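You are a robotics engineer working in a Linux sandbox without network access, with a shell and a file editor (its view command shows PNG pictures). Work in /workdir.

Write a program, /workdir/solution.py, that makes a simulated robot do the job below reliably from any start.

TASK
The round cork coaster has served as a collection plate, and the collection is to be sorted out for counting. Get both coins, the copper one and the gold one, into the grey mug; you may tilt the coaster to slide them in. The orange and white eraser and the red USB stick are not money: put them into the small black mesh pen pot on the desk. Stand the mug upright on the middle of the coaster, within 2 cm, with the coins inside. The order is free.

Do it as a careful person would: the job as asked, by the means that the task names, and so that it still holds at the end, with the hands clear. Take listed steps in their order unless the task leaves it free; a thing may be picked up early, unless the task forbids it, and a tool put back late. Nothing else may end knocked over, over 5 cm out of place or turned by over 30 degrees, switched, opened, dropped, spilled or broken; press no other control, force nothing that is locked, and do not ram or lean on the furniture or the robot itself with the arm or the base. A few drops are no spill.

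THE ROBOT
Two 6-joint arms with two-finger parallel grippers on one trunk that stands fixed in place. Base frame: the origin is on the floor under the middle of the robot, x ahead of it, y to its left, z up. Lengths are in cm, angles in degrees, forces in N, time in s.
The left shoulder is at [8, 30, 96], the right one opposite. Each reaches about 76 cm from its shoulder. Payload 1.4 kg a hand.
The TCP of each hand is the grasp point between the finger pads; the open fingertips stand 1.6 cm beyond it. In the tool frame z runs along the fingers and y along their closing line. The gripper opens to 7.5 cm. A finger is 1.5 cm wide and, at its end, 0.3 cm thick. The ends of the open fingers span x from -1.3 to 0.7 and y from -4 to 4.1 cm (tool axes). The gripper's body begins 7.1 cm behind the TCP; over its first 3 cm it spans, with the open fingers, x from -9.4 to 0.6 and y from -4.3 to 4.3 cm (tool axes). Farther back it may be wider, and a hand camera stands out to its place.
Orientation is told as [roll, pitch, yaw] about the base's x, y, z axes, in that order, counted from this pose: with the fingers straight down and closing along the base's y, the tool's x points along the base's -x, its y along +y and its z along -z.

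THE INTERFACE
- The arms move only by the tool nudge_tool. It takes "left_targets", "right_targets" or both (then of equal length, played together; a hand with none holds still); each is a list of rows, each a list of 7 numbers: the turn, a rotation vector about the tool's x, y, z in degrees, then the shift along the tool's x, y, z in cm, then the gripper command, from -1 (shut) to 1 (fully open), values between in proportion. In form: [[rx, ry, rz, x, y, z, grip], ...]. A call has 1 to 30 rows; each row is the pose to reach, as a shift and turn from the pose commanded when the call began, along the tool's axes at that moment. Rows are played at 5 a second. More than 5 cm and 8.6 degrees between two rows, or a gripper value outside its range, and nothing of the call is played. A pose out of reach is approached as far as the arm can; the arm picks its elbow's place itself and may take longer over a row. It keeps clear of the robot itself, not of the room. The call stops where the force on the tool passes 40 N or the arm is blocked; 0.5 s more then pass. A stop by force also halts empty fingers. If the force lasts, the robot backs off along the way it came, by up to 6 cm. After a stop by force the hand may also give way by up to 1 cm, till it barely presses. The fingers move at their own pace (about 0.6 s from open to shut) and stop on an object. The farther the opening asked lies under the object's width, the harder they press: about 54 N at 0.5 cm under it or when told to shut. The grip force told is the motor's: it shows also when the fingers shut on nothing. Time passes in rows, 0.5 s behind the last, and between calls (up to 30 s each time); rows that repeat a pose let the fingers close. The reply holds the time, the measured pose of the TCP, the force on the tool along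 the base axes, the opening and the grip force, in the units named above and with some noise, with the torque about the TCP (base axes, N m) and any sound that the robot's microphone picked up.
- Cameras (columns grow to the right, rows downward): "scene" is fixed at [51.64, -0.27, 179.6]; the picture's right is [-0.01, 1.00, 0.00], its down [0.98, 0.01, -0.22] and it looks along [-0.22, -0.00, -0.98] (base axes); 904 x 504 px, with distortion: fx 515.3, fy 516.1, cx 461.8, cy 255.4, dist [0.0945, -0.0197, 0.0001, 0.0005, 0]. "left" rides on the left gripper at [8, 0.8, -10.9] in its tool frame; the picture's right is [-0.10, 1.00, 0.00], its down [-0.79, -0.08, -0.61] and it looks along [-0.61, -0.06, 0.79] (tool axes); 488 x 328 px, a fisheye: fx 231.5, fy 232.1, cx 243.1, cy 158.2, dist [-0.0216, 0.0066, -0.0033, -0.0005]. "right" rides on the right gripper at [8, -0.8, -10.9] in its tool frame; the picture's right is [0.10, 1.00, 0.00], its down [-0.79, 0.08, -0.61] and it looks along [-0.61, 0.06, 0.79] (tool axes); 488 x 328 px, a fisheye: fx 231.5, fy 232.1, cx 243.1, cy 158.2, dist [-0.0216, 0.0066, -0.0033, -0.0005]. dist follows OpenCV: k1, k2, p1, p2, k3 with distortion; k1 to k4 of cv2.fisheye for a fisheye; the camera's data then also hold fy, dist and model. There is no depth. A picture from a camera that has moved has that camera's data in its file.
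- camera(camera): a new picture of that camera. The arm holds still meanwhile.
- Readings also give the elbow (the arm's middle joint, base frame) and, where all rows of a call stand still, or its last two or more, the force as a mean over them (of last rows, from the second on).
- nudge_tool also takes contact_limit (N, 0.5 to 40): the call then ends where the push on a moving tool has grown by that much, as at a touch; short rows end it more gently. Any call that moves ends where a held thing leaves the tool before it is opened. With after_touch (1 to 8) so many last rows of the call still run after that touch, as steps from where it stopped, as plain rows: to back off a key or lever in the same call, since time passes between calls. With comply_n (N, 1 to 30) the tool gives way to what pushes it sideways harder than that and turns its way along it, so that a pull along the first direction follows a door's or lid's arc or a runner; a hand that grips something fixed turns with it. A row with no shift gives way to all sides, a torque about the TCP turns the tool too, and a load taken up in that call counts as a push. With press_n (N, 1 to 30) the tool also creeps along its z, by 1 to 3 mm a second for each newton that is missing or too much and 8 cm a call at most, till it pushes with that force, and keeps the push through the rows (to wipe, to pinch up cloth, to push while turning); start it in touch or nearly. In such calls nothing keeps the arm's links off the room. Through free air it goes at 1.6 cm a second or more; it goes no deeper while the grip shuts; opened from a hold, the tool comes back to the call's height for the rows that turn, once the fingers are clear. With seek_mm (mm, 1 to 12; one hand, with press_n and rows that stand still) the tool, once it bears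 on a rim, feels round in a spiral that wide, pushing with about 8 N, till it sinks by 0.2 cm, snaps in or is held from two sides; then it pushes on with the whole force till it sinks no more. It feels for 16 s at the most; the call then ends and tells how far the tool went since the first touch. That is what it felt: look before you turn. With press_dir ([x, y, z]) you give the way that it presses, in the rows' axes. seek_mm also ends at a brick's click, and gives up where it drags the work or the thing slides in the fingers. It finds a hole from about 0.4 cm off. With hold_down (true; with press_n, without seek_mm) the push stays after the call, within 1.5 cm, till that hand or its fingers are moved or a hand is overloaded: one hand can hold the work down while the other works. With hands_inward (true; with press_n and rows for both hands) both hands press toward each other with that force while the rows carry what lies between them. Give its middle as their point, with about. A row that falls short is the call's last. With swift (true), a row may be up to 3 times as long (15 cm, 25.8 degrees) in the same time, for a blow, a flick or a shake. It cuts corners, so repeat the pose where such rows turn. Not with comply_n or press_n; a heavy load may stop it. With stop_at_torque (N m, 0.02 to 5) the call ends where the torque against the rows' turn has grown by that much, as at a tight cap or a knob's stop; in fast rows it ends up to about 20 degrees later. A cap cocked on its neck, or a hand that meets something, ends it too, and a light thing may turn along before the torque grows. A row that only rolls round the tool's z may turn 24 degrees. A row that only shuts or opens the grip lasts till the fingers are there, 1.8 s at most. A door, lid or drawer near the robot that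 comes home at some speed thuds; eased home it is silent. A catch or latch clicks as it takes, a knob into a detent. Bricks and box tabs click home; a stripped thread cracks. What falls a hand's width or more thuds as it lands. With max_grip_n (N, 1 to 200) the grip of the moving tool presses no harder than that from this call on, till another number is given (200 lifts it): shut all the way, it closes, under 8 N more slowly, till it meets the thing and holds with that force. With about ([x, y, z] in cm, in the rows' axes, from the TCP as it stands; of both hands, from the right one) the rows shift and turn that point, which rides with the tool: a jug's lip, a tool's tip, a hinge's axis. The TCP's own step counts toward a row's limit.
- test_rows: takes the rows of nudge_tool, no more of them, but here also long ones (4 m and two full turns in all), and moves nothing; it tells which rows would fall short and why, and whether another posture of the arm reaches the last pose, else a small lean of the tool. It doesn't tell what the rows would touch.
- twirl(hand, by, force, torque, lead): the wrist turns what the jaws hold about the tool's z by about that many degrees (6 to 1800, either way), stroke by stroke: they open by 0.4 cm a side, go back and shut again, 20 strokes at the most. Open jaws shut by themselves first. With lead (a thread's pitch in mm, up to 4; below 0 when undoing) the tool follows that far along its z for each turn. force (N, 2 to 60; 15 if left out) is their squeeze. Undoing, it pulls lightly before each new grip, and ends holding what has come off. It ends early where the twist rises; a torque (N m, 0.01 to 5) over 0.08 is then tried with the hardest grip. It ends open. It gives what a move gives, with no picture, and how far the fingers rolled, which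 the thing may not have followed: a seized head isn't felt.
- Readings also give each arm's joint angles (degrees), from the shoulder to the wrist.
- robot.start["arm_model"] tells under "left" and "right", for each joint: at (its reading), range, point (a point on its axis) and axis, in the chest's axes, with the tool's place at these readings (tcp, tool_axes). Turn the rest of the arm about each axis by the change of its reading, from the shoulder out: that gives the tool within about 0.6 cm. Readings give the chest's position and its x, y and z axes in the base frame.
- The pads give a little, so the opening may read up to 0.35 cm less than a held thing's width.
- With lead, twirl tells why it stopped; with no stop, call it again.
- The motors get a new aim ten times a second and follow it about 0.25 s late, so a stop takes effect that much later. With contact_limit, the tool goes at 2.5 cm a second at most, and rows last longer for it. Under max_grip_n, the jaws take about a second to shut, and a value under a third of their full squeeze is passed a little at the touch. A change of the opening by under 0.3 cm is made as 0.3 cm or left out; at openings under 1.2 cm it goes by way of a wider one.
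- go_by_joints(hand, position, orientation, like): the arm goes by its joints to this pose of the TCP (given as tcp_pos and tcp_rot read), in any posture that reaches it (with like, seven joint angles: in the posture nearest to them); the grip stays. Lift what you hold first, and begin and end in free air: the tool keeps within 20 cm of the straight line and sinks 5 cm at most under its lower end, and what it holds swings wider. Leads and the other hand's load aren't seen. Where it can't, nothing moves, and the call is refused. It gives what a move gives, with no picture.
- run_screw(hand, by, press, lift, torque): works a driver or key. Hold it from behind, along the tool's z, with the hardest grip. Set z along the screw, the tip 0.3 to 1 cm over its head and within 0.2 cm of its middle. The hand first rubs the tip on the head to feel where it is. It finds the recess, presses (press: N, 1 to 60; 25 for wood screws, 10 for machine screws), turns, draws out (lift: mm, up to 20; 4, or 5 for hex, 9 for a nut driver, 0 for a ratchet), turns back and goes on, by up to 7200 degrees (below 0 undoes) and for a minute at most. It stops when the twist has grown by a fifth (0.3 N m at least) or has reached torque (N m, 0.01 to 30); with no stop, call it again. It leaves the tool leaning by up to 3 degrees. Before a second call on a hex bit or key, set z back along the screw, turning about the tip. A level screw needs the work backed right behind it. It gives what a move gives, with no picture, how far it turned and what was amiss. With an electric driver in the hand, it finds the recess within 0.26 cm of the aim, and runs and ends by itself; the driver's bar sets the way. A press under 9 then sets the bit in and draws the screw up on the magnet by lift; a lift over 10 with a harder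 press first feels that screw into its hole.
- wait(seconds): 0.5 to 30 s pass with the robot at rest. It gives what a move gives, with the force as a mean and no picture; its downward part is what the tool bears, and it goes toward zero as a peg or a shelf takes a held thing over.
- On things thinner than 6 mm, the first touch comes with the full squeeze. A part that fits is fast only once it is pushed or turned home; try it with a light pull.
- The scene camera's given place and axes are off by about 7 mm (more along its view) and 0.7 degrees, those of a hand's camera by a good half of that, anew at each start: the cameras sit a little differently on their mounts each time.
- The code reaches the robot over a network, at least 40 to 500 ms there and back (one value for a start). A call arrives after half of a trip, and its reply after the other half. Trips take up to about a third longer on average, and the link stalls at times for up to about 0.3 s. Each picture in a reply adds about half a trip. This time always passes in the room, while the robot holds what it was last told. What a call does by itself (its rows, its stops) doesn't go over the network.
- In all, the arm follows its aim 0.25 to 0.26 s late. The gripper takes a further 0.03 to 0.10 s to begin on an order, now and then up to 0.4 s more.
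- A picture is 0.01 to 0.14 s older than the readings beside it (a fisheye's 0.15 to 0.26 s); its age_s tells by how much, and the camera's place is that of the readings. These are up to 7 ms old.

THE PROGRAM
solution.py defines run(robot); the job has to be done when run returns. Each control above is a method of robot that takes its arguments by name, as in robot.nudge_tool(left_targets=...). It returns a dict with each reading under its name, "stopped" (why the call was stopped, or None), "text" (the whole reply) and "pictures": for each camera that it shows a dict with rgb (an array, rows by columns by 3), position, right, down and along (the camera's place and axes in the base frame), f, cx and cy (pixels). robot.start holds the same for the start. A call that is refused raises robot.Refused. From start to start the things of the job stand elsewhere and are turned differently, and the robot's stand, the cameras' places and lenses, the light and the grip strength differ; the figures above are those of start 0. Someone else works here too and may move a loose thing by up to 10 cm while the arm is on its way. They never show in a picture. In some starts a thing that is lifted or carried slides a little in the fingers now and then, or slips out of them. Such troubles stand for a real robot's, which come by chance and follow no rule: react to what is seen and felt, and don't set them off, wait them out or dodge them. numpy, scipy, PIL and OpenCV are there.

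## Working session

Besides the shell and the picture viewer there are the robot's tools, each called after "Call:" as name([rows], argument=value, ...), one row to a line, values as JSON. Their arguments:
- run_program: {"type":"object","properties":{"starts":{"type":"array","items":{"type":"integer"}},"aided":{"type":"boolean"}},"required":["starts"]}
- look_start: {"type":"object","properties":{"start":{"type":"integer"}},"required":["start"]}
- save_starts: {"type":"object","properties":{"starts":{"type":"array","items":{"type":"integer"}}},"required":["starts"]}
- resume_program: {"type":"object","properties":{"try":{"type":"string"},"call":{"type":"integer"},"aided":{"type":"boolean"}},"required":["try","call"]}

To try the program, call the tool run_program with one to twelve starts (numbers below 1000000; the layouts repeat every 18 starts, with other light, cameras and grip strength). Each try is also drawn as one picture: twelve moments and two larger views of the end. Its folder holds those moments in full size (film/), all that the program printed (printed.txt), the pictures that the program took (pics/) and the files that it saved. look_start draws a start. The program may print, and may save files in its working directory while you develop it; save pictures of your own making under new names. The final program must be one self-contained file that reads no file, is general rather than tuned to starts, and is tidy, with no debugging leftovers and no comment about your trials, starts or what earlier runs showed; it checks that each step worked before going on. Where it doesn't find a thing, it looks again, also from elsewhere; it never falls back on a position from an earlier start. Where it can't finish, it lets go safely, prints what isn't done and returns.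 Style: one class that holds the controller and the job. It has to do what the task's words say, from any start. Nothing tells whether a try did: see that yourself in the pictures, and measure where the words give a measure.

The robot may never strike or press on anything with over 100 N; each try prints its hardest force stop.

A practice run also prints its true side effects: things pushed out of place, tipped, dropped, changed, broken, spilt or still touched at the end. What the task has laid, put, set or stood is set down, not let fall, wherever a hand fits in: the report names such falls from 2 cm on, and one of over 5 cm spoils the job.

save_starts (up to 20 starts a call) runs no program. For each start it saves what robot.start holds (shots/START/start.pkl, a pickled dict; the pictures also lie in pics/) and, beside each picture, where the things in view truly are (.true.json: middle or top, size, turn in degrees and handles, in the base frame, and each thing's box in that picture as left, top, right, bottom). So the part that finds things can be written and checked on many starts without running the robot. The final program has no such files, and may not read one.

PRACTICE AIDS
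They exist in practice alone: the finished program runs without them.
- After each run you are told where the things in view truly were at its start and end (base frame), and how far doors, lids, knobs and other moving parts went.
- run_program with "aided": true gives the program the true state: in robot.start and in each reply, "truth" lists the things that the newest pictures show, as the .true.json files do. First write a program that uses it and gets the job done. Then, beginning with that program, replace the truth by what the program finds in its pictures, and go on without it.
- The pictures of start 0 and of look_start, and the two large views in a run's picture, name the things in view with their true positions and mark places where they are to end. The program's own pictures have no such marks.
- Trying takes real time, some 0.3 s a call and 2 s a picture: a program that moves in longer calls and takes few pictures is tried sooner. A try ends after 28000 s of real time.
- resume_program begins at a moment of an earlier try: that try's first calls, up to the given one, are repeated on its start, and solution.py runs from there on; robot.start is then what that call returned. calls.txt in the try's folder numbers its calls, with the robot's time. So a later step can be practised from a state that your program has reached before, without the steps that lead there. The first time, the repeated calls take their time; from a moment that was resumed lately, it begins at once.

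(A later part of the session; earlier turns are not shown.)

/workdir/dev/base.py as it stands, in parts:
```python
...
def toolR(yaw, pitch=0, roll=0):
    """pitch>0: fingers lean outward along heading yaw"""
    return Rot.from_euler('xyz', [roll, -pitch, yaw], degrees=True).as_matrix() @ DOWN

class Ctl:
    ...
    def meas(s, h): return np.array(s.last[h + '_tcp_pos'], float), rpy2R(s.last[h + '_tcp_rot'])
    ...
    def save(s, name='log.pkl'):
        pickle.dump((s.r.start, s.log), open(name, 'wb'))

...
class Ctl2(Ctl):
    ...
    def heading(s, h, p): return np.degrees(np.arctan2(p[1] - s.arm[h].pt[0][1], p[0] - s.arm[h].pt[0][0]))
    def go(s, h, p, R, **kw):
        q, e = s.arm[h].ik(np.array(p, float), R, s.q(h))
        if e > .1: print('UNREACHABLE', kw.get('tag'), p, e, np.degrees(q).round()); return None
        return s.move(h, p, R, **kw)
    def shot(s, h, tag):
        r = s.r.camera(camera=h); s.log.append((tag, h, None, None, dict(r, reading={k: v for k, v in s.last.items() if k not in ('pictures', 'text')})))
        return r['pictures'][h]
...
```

Call:
run_program(starts=[0,4,17], aided=true)

```text
start 0: the program ran to its end; ended at 135 s after 114 calls; force stops 0; side effects: none; picture: runs/007_start0/film.png
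truly, at the start (base frame, cm): coin middle [26.4, 18.8, 75.7], turned 102.0 degrees; mug middle [39.4, -7.4, 79.7], turned -45.0 degrees; coin middle [25.5, 22.7, 75.7], turned 102.0 degrees; eraser middle [58.2, -8.7, 75.6], turned -150.0 degrees; pen pot middle [58.1, -23.3, 79.9], turned -119.0 degrees; red usb stick middle [45.9, -15.6, 75.4], turned 143.0 degrees; coaster top [25.5, 20.6, 75.6], turned 102.0 degrees; buckle watch strap middle [39.2, 27.7, 75.2], turned to 0.9 degrees (shut -20.0, open 75.0); smart watch middle [43.1, 24.0, 75.5], turned 47.0 degrees; blue phone middle [29.5, 37.3, 75.4], turned 56.0 degrees; long watch strap middle [47.9, 19.6, 75.2], turned to 0.8 degrees (shut -20.0, open 75.0); pen middle [44.8, 16.5, 75.5], turned -43.0 degrees; phone charging disc middle [56.0, 42.6, 88.1], turned to -0.0 degrees (shut 0.0, open 73.0); coaster middle [25.5, 20.6, 75.3], turned 102.0 degrees; control key middle [57.0, 22.0, 77.6], slid to -0.0 (shut 0.0, open 0.4); shift key middle [59.1, 22.6, 77.6], slid to -0.0 (shut 0.0, open 0.4)
truly, at the end (base frame, cm): coin middle [26.4, 19.9, 75.7], turned 101.0 degrees; mug middle [39.4, -7.4, 79.7], turned -45.0 degrees; coin middle [25.6, 23.2, 75.7], turned 103.0 degrees; eraser middle [58.2, -8.7, 75.6], turned -150.0 degrees; pen pot middle [58.1, -23.3, 79.9], turned -119.0 degrees; red usb stick middle [45.9, -15.6, 75.4], turned 143.0 degrees; coaster top [25.6, 21.2, 75.6], turned 103.0 degrees; coaster middle [25.6, 21.2, 75.3], turned 103.0 degrees; buckle watch strap middle [39.2, 27.7, 75.2], turned to 0.9 degrees (shut -20.0, open 75.0); blue phone middle [29.5, 37.3, 75.4], turned 56.0 degrees; smart watch middle [43.1, 24.0, 75.5], turned 47.0 degrees; pen middle [44.8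, 16.5, 75.5], turned -43.0 degrees; long watch strap middle [47.9, 19.6, 75.2], turned to 0.8 degrees (shut -20.0, open 75.0); control key middle [57.0, 22.0, 77.6], slid to -0.0 (shut 0.0, open 0.4); system key middle [58.6, 20.2, 77.6], slid to -0.0 (shut 0.0, open 0.4); shift key middle [59.1, 22.6, 77.6], slid to -0.0 (shut 0.0, open 0.4)
truly, parts that move: buckle watch strap turns from -20 (shut) to 75 (open) degrees: 0.9 at the start, 0.9 to 0.9 on the way, 0.9 at the end; long watch strap turns from -20 (shut) to 75 (open) degrees: 0.8 at the start, 0.8 to 0.8 on the way, 0.8 at the end; phone charging disc turns from 0 (shut) to 73 (open) degrees: -0 at the start, -0 to -0 on the way, -0 at the end; control key slides from 0 (shut) to 4 (open) mm: -0 at the start, -0 to -0 on the way, -0 at the end; shift key slides from 0 (shut) to 4 (open) mm: -0 at the start, -0 to -0 on the way, -0 at the end; system key slides from 0 (shut) to 4 (open) mm: -0 at the start, -0 to -0 on the way, -0 at the end; earbud case lid turns from 0 (shut) to 105 (open) degrees: -0 at the start, -0 to -0 on the way, -0 at the end
 as much as was asked; the commanded pose now lies on the row's line, as far along as the tool got []
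open left t 116.4 cmd [26.27 19.5  77.21] err [-0.02  0.01  0.01] [ 0.   0.1 -0. ] F [-1.0, 0.5, -0.1] open 3.58 0.2 stop None []
near left t 117.5 cmd [26.2 19.4 81.6] err [-0.31  0.2  -0.36] [ 0.3  0.5 -0. ] F [-0.2, 2.2, -4.0] open 3.58 0.0 stop None []
near left t 118.5 cmd [26.3 19.7 78.2] err [ 0.34 -0.28  0.29] [-0.3 -0.8 -0. ] F [0.0, -1.0, 2.7] open 3.58 0.0 stop None []
settle left t 119.4 cmd [25.96 19.98 77.91] err [ 0.13 -0.13  0.14] [-0.2 -0.5  0.1] F [0.2, -0.9, 1.0] open 3.58 0.0 stop None []
touch left t 120.9 cmd [25.96 19.98 75.41] err [ 0.11 -0.09  1.79] [-0.1 -0.4 -0. ] F [-1.1, -1.2, -0.4] open 3.58 0.2 stop stopped in row 5 (left hand): the force on the tool changed by as much as was asked; the commanded pose now lies on the row's line, as far along as the tool got []
press left t 121.8 cmd [26.07 19.89 76.9 ] err [ 0.02 -0.01  0.27] [-0.  -0.1 -0. ] F [0.3, -1.0, 2.4] open 3.58 0.0 stop None []
shut left t 124.0 cmd [26.07 19.89 76.9 ] err [ 0.01 -0.04  0.26] [-0.3  0.1 -0. ] F [0.6, -1.5, 3.6] open 2.32 21.6 stop None []
lift left t 125.1 cmd [26.07 19.89 78.9 ] err [-0.58  0.24 -0.21] [ 0.3  1.1 -0.1] F [-0.4, 0.1, -4.0] open 2.32 22.0 stop None []
lift left t 126.6 cmd [26.07 19.89 88.  ] err [-0.33  0.28 -0.3 ] [ 0.2  0.9 -0.2] F [-0.5, -0.8, -2.1] open 2.32 21.1 stop None []
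sway left t 127.4 cmd [30.07 19.89 88.  ] err [-0.11 -0.12  0.1 ] [-0.2  0.1 -0.2] F [-4.9, 1.5, -0.4] open 2.32 21.6 stop None []
sway left t 128.2 cmd [26.07 19.89 88.  ] err [0.39 0.03 0.02] [-0.1  0.5 -0.2] F [4.0, -1.5, -0.7] open 2.32 21.1 stop None []
lower left t 129.5 cmd [26.08 19.85 78.66] err [ 0.25 -0.01  0.26] [-0.3 -0.2 -0.2] F [1.1, 0.1, 1.1] open 2.32 21.8 stop None []
RESULT 0 25 4 open 2.32 21.8 touch z 75.56 [([0.31, -0.03, 0.11], 1), ([0.11, 3.07, -1.39], 0)] [([0.27, 0.06, 0.08], 0), ([-0.73, 3.36, -1.62], 0)]
touch left t 131.7 cmd [26.08 19.85 76.16] err [ 0.01 -0.01  1.08] [-0.1  0.4 -0.2] F [-0.8, 1.7, 1.4] open 2.32 21.5 stop stopped in row 7 (left hand): the force on the tool changed by as much as was asked; the commanded pose now lies on the row's line, as far along as the tool got []
open left t 133.4 cmd [26.09 19.84 77.24] err [ 0.   -0.01  0.  ] [0. 0. 0.] F [-0.8, 1.1, 0.8] open 3.62 0.0 stop None []
up left t 134.4 cmd [26.09 19.84 82.24] err [-0.44  0.35 -0.35] [0.3 0.6 0.1] F [0.6, -1.0, -3.0] open 3.62 0.0 stop None []

start 4: the program ran to its end; ended at 125 s after 115 calls; force stops 0; side effects: none; picture: runs/007_start4/film.png
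truly, at the start (base frame, cm): coin middle [29.8, 14.5, 75.7], turned 7.0 degrees; mug middle [44.8, 3.6, 79.7], turned -45.0 degrees; coin middle [33.7, 15.0, 75.7], turned 7.0 degrees; eraser middle [60.2, -0.8, 75.6], turned -25.0 degrees; pen pot middle [56.5, -11.7, 79.9], turned -111.0 degrees; red usb stick middle [45.9, -8.5, 75.4], turned 143.0 degrees; coaster top [31.7, 15.3, 75.6], turned 7.0 degrees; smart watch middle [43.1, 31.1, 75.5], turned 47.0 degrees; buckle watch strap middle [39.2, 34.8, 75.2], turned to 0.9 degrees (shut -20.0, open 75.0); pen middle [44.8, 23.5, 75.5], turned -43.0 degrees; long watch strap middle [47.9, 26.7, 75.2], turned to 0.8 degrees (shut -20.0, open 75.0); control key middle [57.0, 29.1, 77.6], slid to -0.0 (shut 0.0, open 0.4); coaster middle [31.7, 15.3, 75.3], turned 7.0 degrees; blue phone middle [29.5, 44.3, 75.4], turned 56.0 degrees; system key middle [58.6, 27.3, 77.6], slid to -0.0 (shut 0.0, open 0.4); shift key middle [59.1, 29.7, 77.6], slid to -0.0 (shut 0.0, open 0.4)
truly, at the end (base frame, cm): coin middle [31.5, 16.4, 75.7], turned 11.0 degrees; mug middle [44.8, 3.6, 79.7], turned -44.0 degrees; coin middle [34.4, 15.4, 75.7], turned 6.0 degrees; eraser middle [60.2, -0.8, 75.6], turned -25.0 degrees; pen pot middle [56.5, -11.7, 79.9], turned -111.0 degrees; red usb stick middle [45.9, -8.5, 75.4], turned 143.0 degrees; coaster top [31.8, 15.0, 75.6], turned 7.0 degrees; coaster middle [31.8, 15.0, 75.3], turned 7.0 degrees; pen middle [44.8, 23.5, 75.5], turned -43.0 degrees; long watch strap middle [47.9, 26.7, 75.2], turned to 0.8 degrees (shut -20.0, open 75.0); smart watch middle [43.1, 31.1, 75.5], turned 47.0 degrees; buckle watch strap middle [39.2, 34.8, 75.2], turned to 0.9 degrees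 (shut -20.0, open 75.0); earbud case lid middle [56.9, 14.5, 77.1], turned to -0.0 degrees (shut 0.0, open 105.0); earbud case middle [56.9, 14.5, 75.8], turned -53.0 degrees; control key middle [57.0, 29.1, 77.6], slid to -0.0 (shut 0.0, open 0.4); system key middle [58.6, 27.3, 77.6], slid to -0.0 (shut 0.0, open 0.4)
truly, parts that move: buckle watch strap turns from -20 (shut) to 75 (open) degrees: 0.9 at the start, 0.9 to 0.9 on the way, 0.9 at the end; long watch strap turns from -20 (shut) to 75 (open) degrees: 0.8 at the start, 0.8 to 0.8 on the way, 0.8 at the end; control key slides from 0 (shut) to 4 (open) mm: -0 at the start, -0 to -0 on the way, -0 at the end; system key slides from 0 (shut) to 4 (open) mm: -0 at the start, -0 to -0 on the way, -0 at the end; shift key slides from 0 (shut) to 4 (open) mm: -0 at the start, -0 to -0 on the way, -0 at the end; earbud case lid turns from 0 (shut) to 105 (open) degrees: -0 at the start, -0 to -0 on the way, -0 at the end
y as much as was asked; the commanded pose now lies on the row's line, as far along as the tool got []
open left t 109.4 cmd [31.97 15.58 77.51] err [ 0.    0.   -0.01] [0. 0. 0.] F [-0.3, -0.1, 0.2] open 3.59 0.0 stop None []
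near left t 110.3 cmd [31.6 15.7 81.6] err [-0.2   0.13 -0.53] [0.3 0.6 0.2] F [4.0, -1.5, -2.7] open 3.59 0.1 stop None []
near left t 111.4 cmd [33.9 14.9 78.2] err [-0.24 -0.05  0.14] [-0.1 -0.   0.3] F [-2.8, 0.8, 1.8] open 3.59 0.2 stop None []
settle left t 112.2 cmd [34.14 14.95 78.06] err [-0.31 -0.09  0.08] [-0.1  0.1  0.2] F [-3.7, 1.0, 1.0] open 3.59 0.0 stop None []
touch left t 113.7 cmd [34.14 14.95 75.56] err [-0.31 -0.06  1.78] [-0.   0.4 -0. ] F [-4.0, 2.3, 1.0] open 3.59 0.0 stop stopped in row 5 (left hand): the force on the tool changed by as much as was asked; the commanded pose now lies on the row's line, as far along as the tool got []
press left t 114.5 cmd [33.83 14.89 77.04] err [ 0.05 -0.01  0.27] [ 0.  -0.1 -0. ] F [-3.7, 1.5, 2.0] open 3.59 0.0 stop None []
shut left t 116.4 cmd [33.83 14.89 77.04] err [0.15 0.04 0.25] [-0.  -0.2  0.1] F [-2.2, -0.1, 1.3] open 2.3 24.3 stop None []
lift left t 117.4 cmd [33.83 14.89 79.04] err [-0.18  0.24 -0.61] [ 0.4  0.4 -0. ] F [-0.7, -0.5, -2.5] open 2.3 23.8 stop None []
lift left t 118.7 cmd [33.83 14.89 88.  ] err [-0.1   0.19 -0.68] [ 0.3  0.3 -0. ] F [-0.8, 1.2, -2.2] open 2.3 24.6 stop None []
sway left t 119.4 cmd [37.83 14.89 88.  ] err [ 0.08 -0.04  0.12] [-0.3 -1.1  0.1] F [-5.9, 2.5, 0.5] open 2.3 24.7 stop None []
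sway left t 120.2 cmd [33.83 14.89 88.  ] err [ 0.35  0.17 -0.3 ] [ 0.1 -0.1  0.1] F [7.2, -3.0, -0.5] open 2.3 24.4 stop None []
lower left t 121.3 cmd [33.98 14.93 78.79] err [ 0.69 -0.06  0.38] [-0.5 -1.2  0.2] F [0.1, 0.5, 2.4] open 2.3 24.0 stop None []
RESULT 0 25 4 open 2.3 24.0 touch z 75.69000000000001 [([-2.15, 1.27, -1.13], 0), ([0.05, 0.37, -0.03], 1)] [([-3.17, 1.53, -1.87], 0), ([0.13, 0.43, 0.03], 2)]
touch left t 122.9 cmd [33.98 14.93 76.29] err [0.28 0.04 1.75] [-0.1 -0.4  0.2] F [-3.0, 1.7, -0.2] open 2.3 24.1 stop stopped in row 5 (left hand): the force on the tool changed by as much as was asked; the commanded pose now lies on the row's line, as far along as the tool got []
open left t 124.5 cmd [34.26 14.97 78.04] err [-0.12  0.09  0.06] [0.1 0.3 0. ] F [0.8, -0.5, -0.4] open 3.59 0.0 stop None []
up left t 125.4 cmd [34.26 14.97 83.04] err [-0.27  0.19 -0.28] [ 0.4  0.7 -0.1] F [1.5, -1.0, -1.9] open 3.59 0.0 stop None []

start 17: the program ran to its end; ended at 139 s after 115 calls; force stops 0; side effects: none; picture: runs/007_start17/film.png
truly, at the start (base frame, cm): coin middle [33.3, 18.9, 75.7], turned -148.0 degrees; mug middle [40.2, -3.4, 79.7], turned -45.0 degrees; coin middle [29.9, 16.8, 75.7], turned -148.0 degrees; eraser middle [61.2, -6.7, 75.6], turned -45.0 degrees; pen pot middle [62.9, -21.8, 79.9], turned 176.0 degrees; red usb stick middle [49.4, -19.1, 75.4], turned 143.0 degrees; coaster top [31.8, 17.4, 75.6], turned -148.0 degrees; buckle watch strap middle [42.8, 24.1, 75.2], turned to 0.9 degrees (shut -20.0, open 75.0); blue phone middle [33.0, 33.7, 75.4], turned 56.0 degrees; smart watch middle [46.7, 20.5, 75.5], turned 47.0 degrees; coaster middle [31.8, 17.4, 75.3], turned -148.0 degrees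; phone charging disc middle [59.5, 39.0, 88.1], turned to -0.0 degrees (shut 0.0, open 73.0); long watch strap middle [51.4, 16.1, 75.2], turned to 0.8 degrees (shut -20.0, open 75.0); pen middle [48.3, 12.9, 75.5], turned -43.0 degrees; control key middle [60.5, 18.5, 77.6], slid to -0.0 (shut 0.0, open 0.4); charging stand middle [62.4, 38.2, 81.7], turned -34.0 degrees
truly, at the end (base frame, cm): coin middle [33.8, 15.5, 75.7], turned -168.0 degrees; mug middle [40.2, -3.4, 79.7], turned -45.0 degrees; coin middle [29.9, 15.8, 75.7], turned -150.0 degrees; eraser middle [61.2, -6.7, 75.6], turned -45.0 degrees; pen pot middle [62.9, -21.8, 79.9], turned 176.0 degrees; red usb stick middle [49.4, -19.1, 75.4], turned 143.0 degrees; coaster top [31.8, 15.8, 75.6], turned -151.0 degrees; coaster middle [31.8, 15.8, 75.3], turned -151.0 degrees; buckle watch strap middle [42.8, 24.1, 75.2], turned to 0.9 degrees (shut -20.0, open 75.0); smart watch middle [46.7, 20.5, 75.5], turned 47.0 degrees; pen middle [48.3, 12.9, 75.5], turned -43.0 degrees; long watch strap middle [51.4, 16.1, 75.2], turned to 0.8 degrees (shut -20.0, open 75.0); blue phone middle [33.0, 33.7, 75.4], turned 56.0 degrees; control key middle [60.5, 18.5, 77.6], slid to -0.0 (shut 0.0, open 0.4); system key middle [62.2, 16.7, 77.6], slid to -0.0 (shut 0.0, open 0.4); shift key middle [62.6, 19.1, 77.6], slid to -0.0 (shut 0.0, open 0.4)
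truly, parts that move: buckle watch strap turns from -20 (shut) to 75 (open) degrees: 0.9 at the start, 0.9 to 0.9 on the way, 0.9 at the end; phone charging disc turns from 0 (shut) to 73 (open) degrees: -0 at the start, -0 to -0 on the way, -0 at the end; long watch strap turns from -20 (shut) to 75 (open) degrees: 0.8 at the start, 0.8 to 0.8 on the way, 0.8 at the end; control key slides from 0 (shut) to 4 (open) mm: -0 at the start, -0 to -0 on the way, -0 at the end; system key slides from 0 (shut) to 4 (open) mm: -0 at the start, -0 to -0 on the way, -0 at the end; shift key slides from 0 (shut) to 4 (open) mm: -0 at the start, -0 to -0 on the way, -0 at the end
 changed by as much as was asked; the commanded pose now lies on the row's line, as far along as the tool got []
open left t 120.5 cmd [34.53 16.04 77.37] err [-0.03 -0.04  0.  ] [0. 0. 0.] F [1.9, -0.2, 0.9] open 3.58 0.0 stop None []
near left t 121.5 cmd [34.3 16.2 81.6] err [-0.43  0.08 -0.6 ] [0.5 0.9 0. ] F [-0.6, -0.3, -3.5] open 3.58 0.0 stop None []
near left t 122.5 cmd [34.  15.8 78.2] err [0.24 0.08 0.24] [-0.2 -0.5  0. ] F [-0.5, 1.7, 2.3] open 3.58 0.0 stop None []
settle left t 123.4 cmd [33.76 15.72 77.96] err [0.28 0.05 0.2 ] [-0.2 -0.4  0. ] F [-0.9, 1.5, 1.8] open 3.58 0.1 stop None []
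touch left t 125.1 cmd [33.76 15.72 75.46] err [0.21 0.1  1.8 ] [-0.1 -0.2  0. ] F [0.0, -0.9, 0.4] open 3.58 0.0 stop stopped in row 5 (left hand): the force on the tool changed by as much as was asked; the commanded pose now lies on the row's line, as far along as the tool got []
press left t 125.9 cmd [33.97 15.82 76.96] err [-0.01  0.    0.27] [-0.1  0.  -0. ] F [3.6, -1.1, 1.6] open 3.58 0.2 stop None []
shut left t 127.9 cmd [33.97 15.82 76.96] err [0.03 0.1  0.26] [ 0.4 -0.2  0. ] F [2.6, 0.0, 1.3] open 2.31 24.0 stop None []
lift left t 129.0 cmd [33.97 15.82 78.96] err [-0.47  0.36 -0.53] [ 0.7  0.7 -0. ] F [0.4, 0.4, -3.2] open 2.31 24.5 stop None []
lift left t 130.4 cmd [33.97 15.82 88.  ] err [-0.46  0.16 -0.49] [ 0.6  0.9 -0.1] F [-2.0, 2.7, -3.2] open 2.31 23.8 stop None []
sway left t 131.3 cmd [37.97 15.82 88.  ] err [-0.48 -0.16  0.23] [-0.  -0.3  0. ] F [-5.3, 1.7, -0.8] open 2.31 24.0 stop None []
sway left t 132.1 cmd [33.97 15.82 88.  ] err [-0.17  0.17 -0.16] [ 0.4  0.5 -0.1] F [4.9, -1.9, 0.8] open 2.31 24.0 stop None []
lower left t 133.4 cmd [34.   15.92 78.72] err [-0.14 -0.02  0.4 ] [-0.1 -0.4  0. ] F [2.7, -1.7, 2.0] open 2.31 24.3 stop None []
RESULT 0 25 4 open 2.31 24.3 touch z 75.62 [([-0.2, -0.28, 0.07], 1), ([-3.6, -0.48, -1.13], 0)] [([-0.16, -0.4, 0.08], 0), ([-3.96, -0.2, -1.82], 0)]
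touch left t 135.8 cmd [34.   15.92 76.22] err [-0.02 -0.04  1.03] [-0.  -0.3  0.1] F [0.7, -0.1, 0.9] open 2.31 23.8 stop stopped in row 7 (left hand): the force on the tool changed by as much as was asked; the commanded pose now lies on the row's line, as far along as the tool got []
open left t 137.4 cmd [33.98 15.88 77.25] err [-0.01 -0.01  0.02] [ 0.   0.1 -0. ] F [-0.6, 0.2, -0.6] open 3.61 0.0 stop None []
up left t 138.5 cmd [33.98 15.88 82.25] err [-0.16  0.01 -0.35] [ 0.2  0.6 -0.1] F [-1.3, 0.0, -1.1] open 3.61 0.0 stop None []
```

```bash
cd /workdir; for d in $(ls -d runs/* | tail -3); do echo $d; grep -E "RESULT|HEARD|left the|UNREA|no coin" $d/printed.txt | cut -c1-260; done
```

```text
runs/007_start0
RESULT 0 200 1 open 2.28 53.0 touch z 75.56 [([0.14, 0.14, 0.09], 1), ([-0.46, 3.74, -1.41], 0)] [([0.15, 0.14, 0.1], 1), ([-0.75, 3.94, -1.6], 0)]
RESULT 0 15 1 open 2.32 11.4 touch z 75.57000000000001 [([0.27, 0.03, 0.17], 1), ([-0.13, 3.53, -1.23], 0)] [([0.15, 0.1, 0.09], 0), ([-0.75, 3.8, -1.51], 0)]
RESULT 0 8 3 open 2.36 6.2 touch z 75.58000000000001 [([0.23, -0.03, 0.07], 1), ([0.13, 3.37, -1.33], 0)] [([0.27, 0.15, 0.19], 0), ([-0.43, 3.55, -1.61], 0)]
RESULT 15 200 3 open 0.0 41.4 touch z 76.70451867793749 [([0.51, -0.29, -2.54], 0), ([-0.19, 3.11, -2.54], 0)] [([0.02, -0.13, -2.48], 0), ([-0.68, 3.27, -2.48], 0)]
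RESULT 15 15 1 open 0.0 41.2 touch z 76.52451867793748 [([0.43, -0.26, -2.45], 0), ([-0.27, 3.14, -2.45], 0)] [([0.08, -0.04, -2.38], 0), ([-0.62, 3.36, -2.38], 0)]
RESULT 0 200 3 open 2.28 54.1 touch z 75.58000000000001 [([0.04, 0.21, 0.09], 1), ([-0.06, 3.31, -1.21], 0)] [([-0.05, 0.19, 0.12], 1), ([-0.85, 3.59, -1.58], 0)]
RESULT 0 25 4 open 2.32 21.8 touch z 75.56 [([0.31, -0.03, 0.11], 1), ([0.11, 3.07, -1.39], 0)] [([0.27, 0.06, 0.08], 0), ([-0.73, 3.36, -1.62], 0)]
runs/007_start17
RESULT 0 200 1 open 2.29 50.3 touch z 75.64 [([-0.36, -0.24, 0.04], 1), ([-3.26, -2.44, -1.16], 0)] [([-0.32, -0.15, 0.08], 1), ([-4.02, -2.25, -1.82], 0)]
RESULT 0 15 1 open 2.34 11.4 touch z 75.60000000000001 [([0.11, -0.37, 0.04], 1), ([-2.99, -2.47, -1.06], 0)] [([0.12, -0.35, 0.09], 0), ([-3.58, -2.25, -1.61], 0)]
RESULT 0 8 3 open 2.34 10.3 touch z 75.61 [([-0.12, -0.31, 0.02], 1), ([-3.12, -2.31, -1.08], 0)] [([-0.09, -0.31, 0.09], 0), ([-3.79, -1.81, -1.61], 0)]
RESULT 15 200 3 open 0.0 35.4 touch z 75.61451867793748 [([0.97, -1.4, -0.99], 0), ([-2.83, -2.3, -0.99], 0)] [([0.11, -1.12, -1.69], 0), ([-3.69, -2.02, -1.69], 0)]
RESULT 15 15 1 open 0.0 7.0 touch z 75.60451867793749 [([0.87, -1.07, -1.09], 0), ([-3.23, -1.17, -1.09], 0)] [([0.34, -0.64, -1.78], 0), ([-3.76, -0.74, -1.78], 0)]
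RESULT 0 200 3 open 2.29 50.0 touch z 75.65 [([-0.53, -0.2, 0.03], 1), ([-3.93, -0.4, -1.07], 0)] [([-0.51, -0.25, 0.03], 1), ([-4.61, 0.15, -1.87], 0)]
RESULT 0 25 4 open 2.31 24.3 touch z 75.62 [([-0.2, -0.28, 0.07], 1), ([-3.6, -0.48, -1.13], 0)] [([-0.16, -0.4, 0.08], 0), ([-3.96, -0.2, -1.82], 0)]
runs/007_start4
RESULT 0 200 1 open 2.26 52.7 touch z 75.7 [([0.15, 0.5, -0.04], 2), ([4.25, 0.1, -1.24], 0)] [([0.21, 0.58, 0.03], 1), ([3.41, 0.58, -1.77], 0)]
RESULT 0 15 1 open 2.34 11.5 touch z 75.69000000000001 [([0.27, 0.45, -0.03], 1), ([3.57, -0.45, -1.23], 0)] [([0.26, 0.54, 0.0], 1), ([2.86, -0.06, -1.8], 0)]
RESULT 0 8 3 open 0.0 39.7 touch z 76.26 [([0.74, -0.4, -2.05], 0), ([3.44, -0.9, -2.05], 0)] [([-0.16, -0.06, -2.46], 0), ([2.54, -0.56, -2.46], 0)]
RESULT 15 200 3 open 0.0 40.7 touch z 76.15451867793749 [([0.9, -0.37, -1.74], 0), ([3.4, -0.87, -1.74], 0)] [([0.3, 0.06, -2.27], 0), ([2.8, -0.44, -2.27], 0)]
RESULT 15 15 1 open 0.0 9.9 touch z 76.17451867793748 [([0.81, -0.3, -1.72], 0), ([3.21, -0.9, -1.72], 0)] [([0.15, 0.01, -2.35], 0), ([2.55, -0.59, -2.35], 0)]
RESULT 0 200 3 open 2.26 52.1 touch z 75.69000000000001 [([0.17, 0.35, -0.01], 2), ([2.67, -0.95, -1.21], 0)] [([0.2, 0.42, -0.02], 2), ([1.9, -0.58, -1.82], 0)]
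RESULT 0 25 4 open 2.3 24.0 touch z 75.69000000000001 [([-2.15, 1.27, -1.13], 0), ([0.05, 0.37, -0.03], 1)] [([-3.17, 1.53, -1.87], 0), ([0.13, 0.43, 0.03], 2)]
```

```bash
cd /workdir; cat > dev/p5.py <<'E'
def run(robot):
    import io, contextlib
    with contextlib.redirect_stdout(open('out.txt', 'w')):
        c = Ctl2(robot)
        for h, sgn in (('left', 1), ('right', -1)):
            home = c.meas(h)
            c.go(h, c.cmd[h][0] + [0, 0, 3], toolR(0, 10), tag='up')
            pts = ([(30, 14, 90, 0, 0), (34, 12, 90, 0, 45), (34, 12, 90, 0, -45), (44, 10, 90, 5, 0), (44, 10, 90, 25, 0), (50, 0, 90, 20, 0), (50, 0, 90, 20, 40), (44, 10, 90, 5, 0)] if h == 'left' else
                   [(46, -12, 90, 5, 0), (46, -12, 90, 25, 0), (46, -12, 90, 5, 50), (46, -12, 90, 5, -50), (55, -10, 90, 25, 0), (55, -10, 90, 25, 30), (40, 0, 90, 10, 0), (46, -12, 90, 5, 0)])
            for x, y, z, pit, dy in pts:
                if c.go(h, [x, y, z], toolR(c.heading(h, (x, y)) + dy, pit), tag='cal'): c.shot(h, 'cal')
            c.go(h, home[0] + [0, 0, 3], toolR(0, 10), tag='home')
        c.save()
E
cat dev/base.py dev/p5.py > solution.py
```

```text
(no output)
```

Call:
run_program(starts=[8,10,11], aided=true)

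```text
start 8: the program ran to its end; ended at 40 s after 36 calls; force stops 0; side effects: none; picture: runs/008_start8/film.png
truly, at the start (base frame, cm): coin middle [33.9, 0.1, 75.7], turned 8.0 degrees; mug middle [46.5, -8.5, 79.7], turned -45.0 degrees; coin middle [37.8, 0.6, 75.7], turned 8.0 degrees; eraser middle [60.7, -7.1, 75.6], turned 46.0 degrees; pen pot middle [61.9, -30.1, 79.9], turned -97.0 degrees; red usb stick middle [49.4, -19.1, 75.4], turned 143.0 degrees; coaster top [35.8, 0.8, 75.6], turned 8.0 degrees; buckle watch strap middle [42.8, 24.1, 75.2], turned to 0.9 degrees (shut -20.0, open 75.0); blue phone middle [33.0, 33.7, 75.4], turned 56.0 degrees; smart watch middle [46.7, 20.5, 75.5], turned 47.0 degrees; long watch strap middle [51.4, 16.1, 75.2], turned to 0.8 degrees (shut -20.0, open 75.0); pen middle [48.3, 12.9, 75.5], turned -43.0 degrees; control key middle [60.5, 18.5, 77.6], slid to -0.0 (shut 0.0, open 0.4); charging stand middle [62.4, 38.2, 81.7], turned -34.0 degrees; shift key middle [62.6, 19.1, 77.6], slid to -0.0 (shut 0.0, open 0.4); caps lock key middle [63.7, 20.7, 77.7], slid to -0.0 (shut 0.0, open 0.4)
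truly, at the end (base frame, cm): coin middle [33.9, 0.1, 75.7], turned 8.0 degrees; mug middle [46.5, -8.5, 79.7], turned -45.0 degrees; coin middle [37.8, 0.6, 75.7], turned 8.0 degrees; eraser middle [60.7, -7.1, 75.6], turned 46.0 degrees; pen pot middle [61.9, -30.1, 79.9], turned -97.0 degrees; red usb stick middle [49.4, -19.1, 75.4], turned 143.0 degrees; coaster top [35.8, 0.8, 75.6], turned 8.0 degrees; blue phone middle [33.0, 33.7, 75.4], turned 56.0 degrees; buckle watch strap middle [42.8, 24.1, 75.2], turned to 0.9 degrees (shut -20.0, open 75.0); smart watch middle [46.7, 20.5, 75.5], turned 47.0 degrees; phone charging disc middle [59.5, 39.0, 88.1], turned to -0.0 degrees (shut 0.0, open 73.0); long watch strap middle [51.4, 16.1, 75.2], turned to 0.8 degrees (shut -20.0, open 75.0); pen middle [48.3, 12.9, 75.5], turned -43.0 degrees; control key middle [60.5, 18.5, 77.6], slid to -0.0 (shut 0.0, open 0.4); charging stand middle [62.4, 38.2, 81.7], turned -34.0 degrees; shift key middle [62.6, 19.1, 77.6], slid to -0.0 (shut 0.0, open 0.4)
truly, parts that move: buckle watch strap turns from -20 (shut) to 75 (open) degrees: 0.9 at the start, 0.9 to 0.9 on the way, 0.9 at the end; long watch strap turns from -20 (shut) to 75 (open) degrees: 0.8 at the start, 0.8 to 0.8 on the way, 0.8 at the end; control key slides from 0 (shut) to 4 (open) mm: -0 at the start, -0 to -0 on the way, -0 at the end; shift key slides from 0 (shut) to 4 (open) mm: -0 at the start, -0 to -0 on the way, -0 at the end; caps lock key slides from 0 (shut) to 4 (open) mm: -0 at the start, -0 to -0 on the way, -0 at the end; system key slides from 0 (shut) to 4 (open) mm: -0 at the start, -0 to -0 on the way, -0 at the end; earbud case lid turns from 0 (shut) to 105 (open) degrees: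 -0 at the start, -0 to -0 on the way, -0 at the end; alt key slides from 0 (shut) to 4 (open) mm: -0 at the start, -0 to -0 on the way, -0 at the end

start 10: the program ran to its end; ended at 50 s after 36 calls; force stops 0; side effects: none; picture: runs/008_start10/film.png
truly, at the start (base frame, cm): coin middle [26.6, 14.0, 75.7], turned 6.0 degrees; mug middle [43.3, -1.4, 79.7], turned -45.0 degrees; coin middle [30.6, 14.4, 75.7], turned 6.0 degrees; eraser middle [60.3, -3.6, 75.6], turned 135.0 degrees; pen pot middle [53.2, -21.8, 79.9], turned 125.0 degrees; red usb stick middle [45.9, -15.6, 75.4], turned 143.0 degrees; coaster top [28.6, 14.7, 75.6], turned 6.0 degrees; buckle watch strap middle [39.2, 27.7, 75.2], turned to 0.9 degrees (shut -20.0, open 75.0); smart watch middle [43.1, 24.0, 75.5], turned 47.0 degrees; blue phone middle [29.5, 37.3, 75.4], turned 56.0 degrees; long watch strap middle [47.9, 19.6, 75.2], turned to 0.8 degrees (shut -20.0, open 75.0); pen middle [44.8, 16.5, 75.5], turned -43.0 degrees; phone charging disc middle [56.0, 42.6, 88.1], turned to -0.0 degrees (shut 0.0, open 73.0); control key middle [57.0, 22.0, 77.6], slid to -0.0 (shut 0.0, open 0.4); coaster middle [28.6, 14.7, 75.3], turned 6.0 degrees; shift key middle [59.1, 22.6, 77.6], slid to -0.0 (shut 0.0, open 0.4)
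truly, at the end (base frame, cm): coin middle [26.6, 14.0, 75.7], turned 6.0 degrees; mug middle [43.3, -1.4, 79.7], turned -45.0 degrees; coin middle [30.6, 14.4, 75.7], turned 6.0 degrees; eraser middle [60.3, -3.6, 75.6], turned 135.0 degrees; pen pot middle [53.2, -21.8, 79.9], turned 125.0 degrees; red usb stick middle [45.9, -15.6, 75.4], turned 143.0 degrees; coaster top [28.6, 14.7, 75.6], turned 6.0 degrees; buckle watch strap middle [39.2, 27.7, 75.2], turned to 0.9 degrees (shut -20.0, open 75.0); smart watch middle [43.1, 24.0, 75.5], turned 47.0 degrees; blue phone middle [29.5, 37.3, 75.4], turned 56.0 degrees; phone charging disc middle [56.0, 42.6, 88.1], turned to -0.0 degrees (shut 0.0, open 73.0); long watch strap middle [47.9, 19.6, 75.2], turned to 0.8 degrees (shut -20.0, open 75.0); pen middle [44.8, 16.5, 75.5], turned -43.0 degrees; control key middle [57.0, 22.0, 77.6], slid to -0.0 (shut 0.0, open 0.4); coaster middle [28.6, 14.7, 75.3], turned 6.0 degrees; shift key middle [59.1, 22.6, 77.6], slid to -0.0 (shut 0.0, open 0.4)
truly, parts that move: buckle watch strap turns from -20 (shut) to 75 (open) degrees: 0.9 at the start, 0.9 to 0.9 on the way, 0.9 at the end; long watch strap turns from -20 (shut) to 75 (open) degrees: 0.8 at the start, 0.8 to 0.8 on the way, 0.8 at the end; phone charging disc turns from 0 (shut) to 73 (open) degrees: -0 at the start, -0 to -0 on the way, -0 at the end; control key slides from 0 (shut) to 4 (open) mm: -0 at the start, -0 to -0 on the way, -0 at the end; shift key slides from 0 (shut) to 4 (open) mm: -0 at the start, -0 to -0 on the way, -0 at the end; earbud case lid turns from 0 (shut) to 105 (open) degrees: -0 at the start, -0 to -0 on the way, -0 at the end; system key slides from 0 (shut) to 4 (open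) mm: -0 at the start, -0 to -0 on the way, -0 at the end; alt key slides from 0 (shut) to 4 (open) mm: -0 at the start, -0 to -0 on the way, -0 at the end

start 11: the program ran to its end; ended at 41 s after 36 calls; force stops 0; side effects: none; picture: runs/008_start11/film.png
truly, at the start (base frame, cm): coin middle [25.2, 25.8, 75.7], turned -124.0 degrees; mug middle [37.8, 7.1, 79.7], turned -45.0 degrees; coin middle [23.0, 22.4, 75.7], turned -124.0 degrees; eraser middle [52.7, 2.5, 75.6], turned 159.0 degrees; pen pot middle [56.7, -11.3, 79.9], turned 162.0 degrees; red usb stick middle [42.4, -12.0, 75.4], turned 143.0 degrees; coaster top [24.5, 23.8, 75.6], turned -124.0 degrees; smart watch middle [39.6, 27.6, 75.5], turned 47.0 degrees; buckle watch strap middle [35.7, 31.2, 75.2], turned to 0.9 degrees (shut -20.0, open 75.0); long watch strap middle [44.3, 23.2, 75.2], turned to 0.8 degrees (shut -20.0, open 75.0); pen middle [41.2, 20.0, 75.5], turned -43.0 degrees; control key middle [53.5, 25.5, 77.6], slid to -0.0 (shut 0.0, open 0.4); shift key middle [55.5, 26.1, 77.6], slid to -0.0 (shut 0.0, open 0.4); system key middle [55.1, 23.8, 77.6], slid to -0.0 (shut 0.0, open 0.4); phone charging disc middle [52.4, 46.1, 88.1], turned to -0.0 degrees (shut 0.0, open 73.0); caps lock key middle [56.6, 27.8, 77.7], slid to -0.0 (shut 0.0, open 0.4)
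truly, at the end (base frame, cm): coin middle [25.2, 25.8, 75.7], turned -124.0 degrees; mug middle [37.8, 7.1, 79.7], turned -45.0 degrees; coin middle [23.0, 22.4, 75.7], turned -124.0 degrees; eraser middle [52.7, 2.5, 75.6], turned 159.0 degrees; pen pot middle [56.7, -11.3, 79.9], turned 162.0 degrees; red usb stick middle [42.4, -12.0, 75.4], turned 143.0 degrees; coaster top [24.5, 23.8, 75.6], turned -124.0 degrees; smart watch middle [39.6, 27.6, 75.5], turned 47.0 degrees; buckle watch strap middle [35.7, 31.2, 75.2], turned to 0.9 degrees (shut -20.0, open 75.0); long watch strap middle [44.3, 23.2, 75.2], turned to 0.8 degrees (shut -20.0, open 75.0); pen middle [41.2, 20.0, 75.5], turned -43.0 degrees; control key middle [53.5, 25.5, 77.6], slid to -0.0 (shut 0.0, open 0.4); shift key middle [55.5, 26.1, 77.6], slid to -0.0 (shut 0.0, open 0.4); system key middle [55.1, 23.8, 77.6], slid to -0.0 (shut 0.0, open 0.4); caps lock key middle [56.6, 27.8, 77.7], slid to -0.0 (shut 0.0, open 0.4); tab key middle [57.8, 29.2, 77.8], slid to -0.0 (shut 0.0, open 0.4)
truly, parts that move: buckle watch strap turns from -20 (shut) to 75 (open) degrees: 0.9 at the start, 0.9 to 0.9 on the way, 0.9 at the end; long watch strap turns from -20 (shut) to 75 (open) degrees: 0.8 at the start, 0.8 to 0.8 on the way, 0.8 at the end; control key slides from 0 (shut) to 4 (open) mm: -0 at the start, -0 to -0 on the way, -0 at the end; shift key slides from 0 (shut) to 4 (open) mm: -0 at the start, -0 to -0 on the way, -0 at the end; system key slides from 0 (shut) to 4 (open) mm: -0 at the start, -0 to -0 on the way, -0 at the end; phone charging disc turns from 0 (shut) to 73 (open) degrees: -0 at the start, -0 to -0 on the way, -0 at the end; caps lock key slides from 0 (shut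) to 4 (open) mm: -0 at the start, -0 to -0 on the way, -0 at the end; earbud case lid turns from 0 (shut) to 105 (open) degrees: -0 at the start, -0 to -0 on the way, -0 at the end
```

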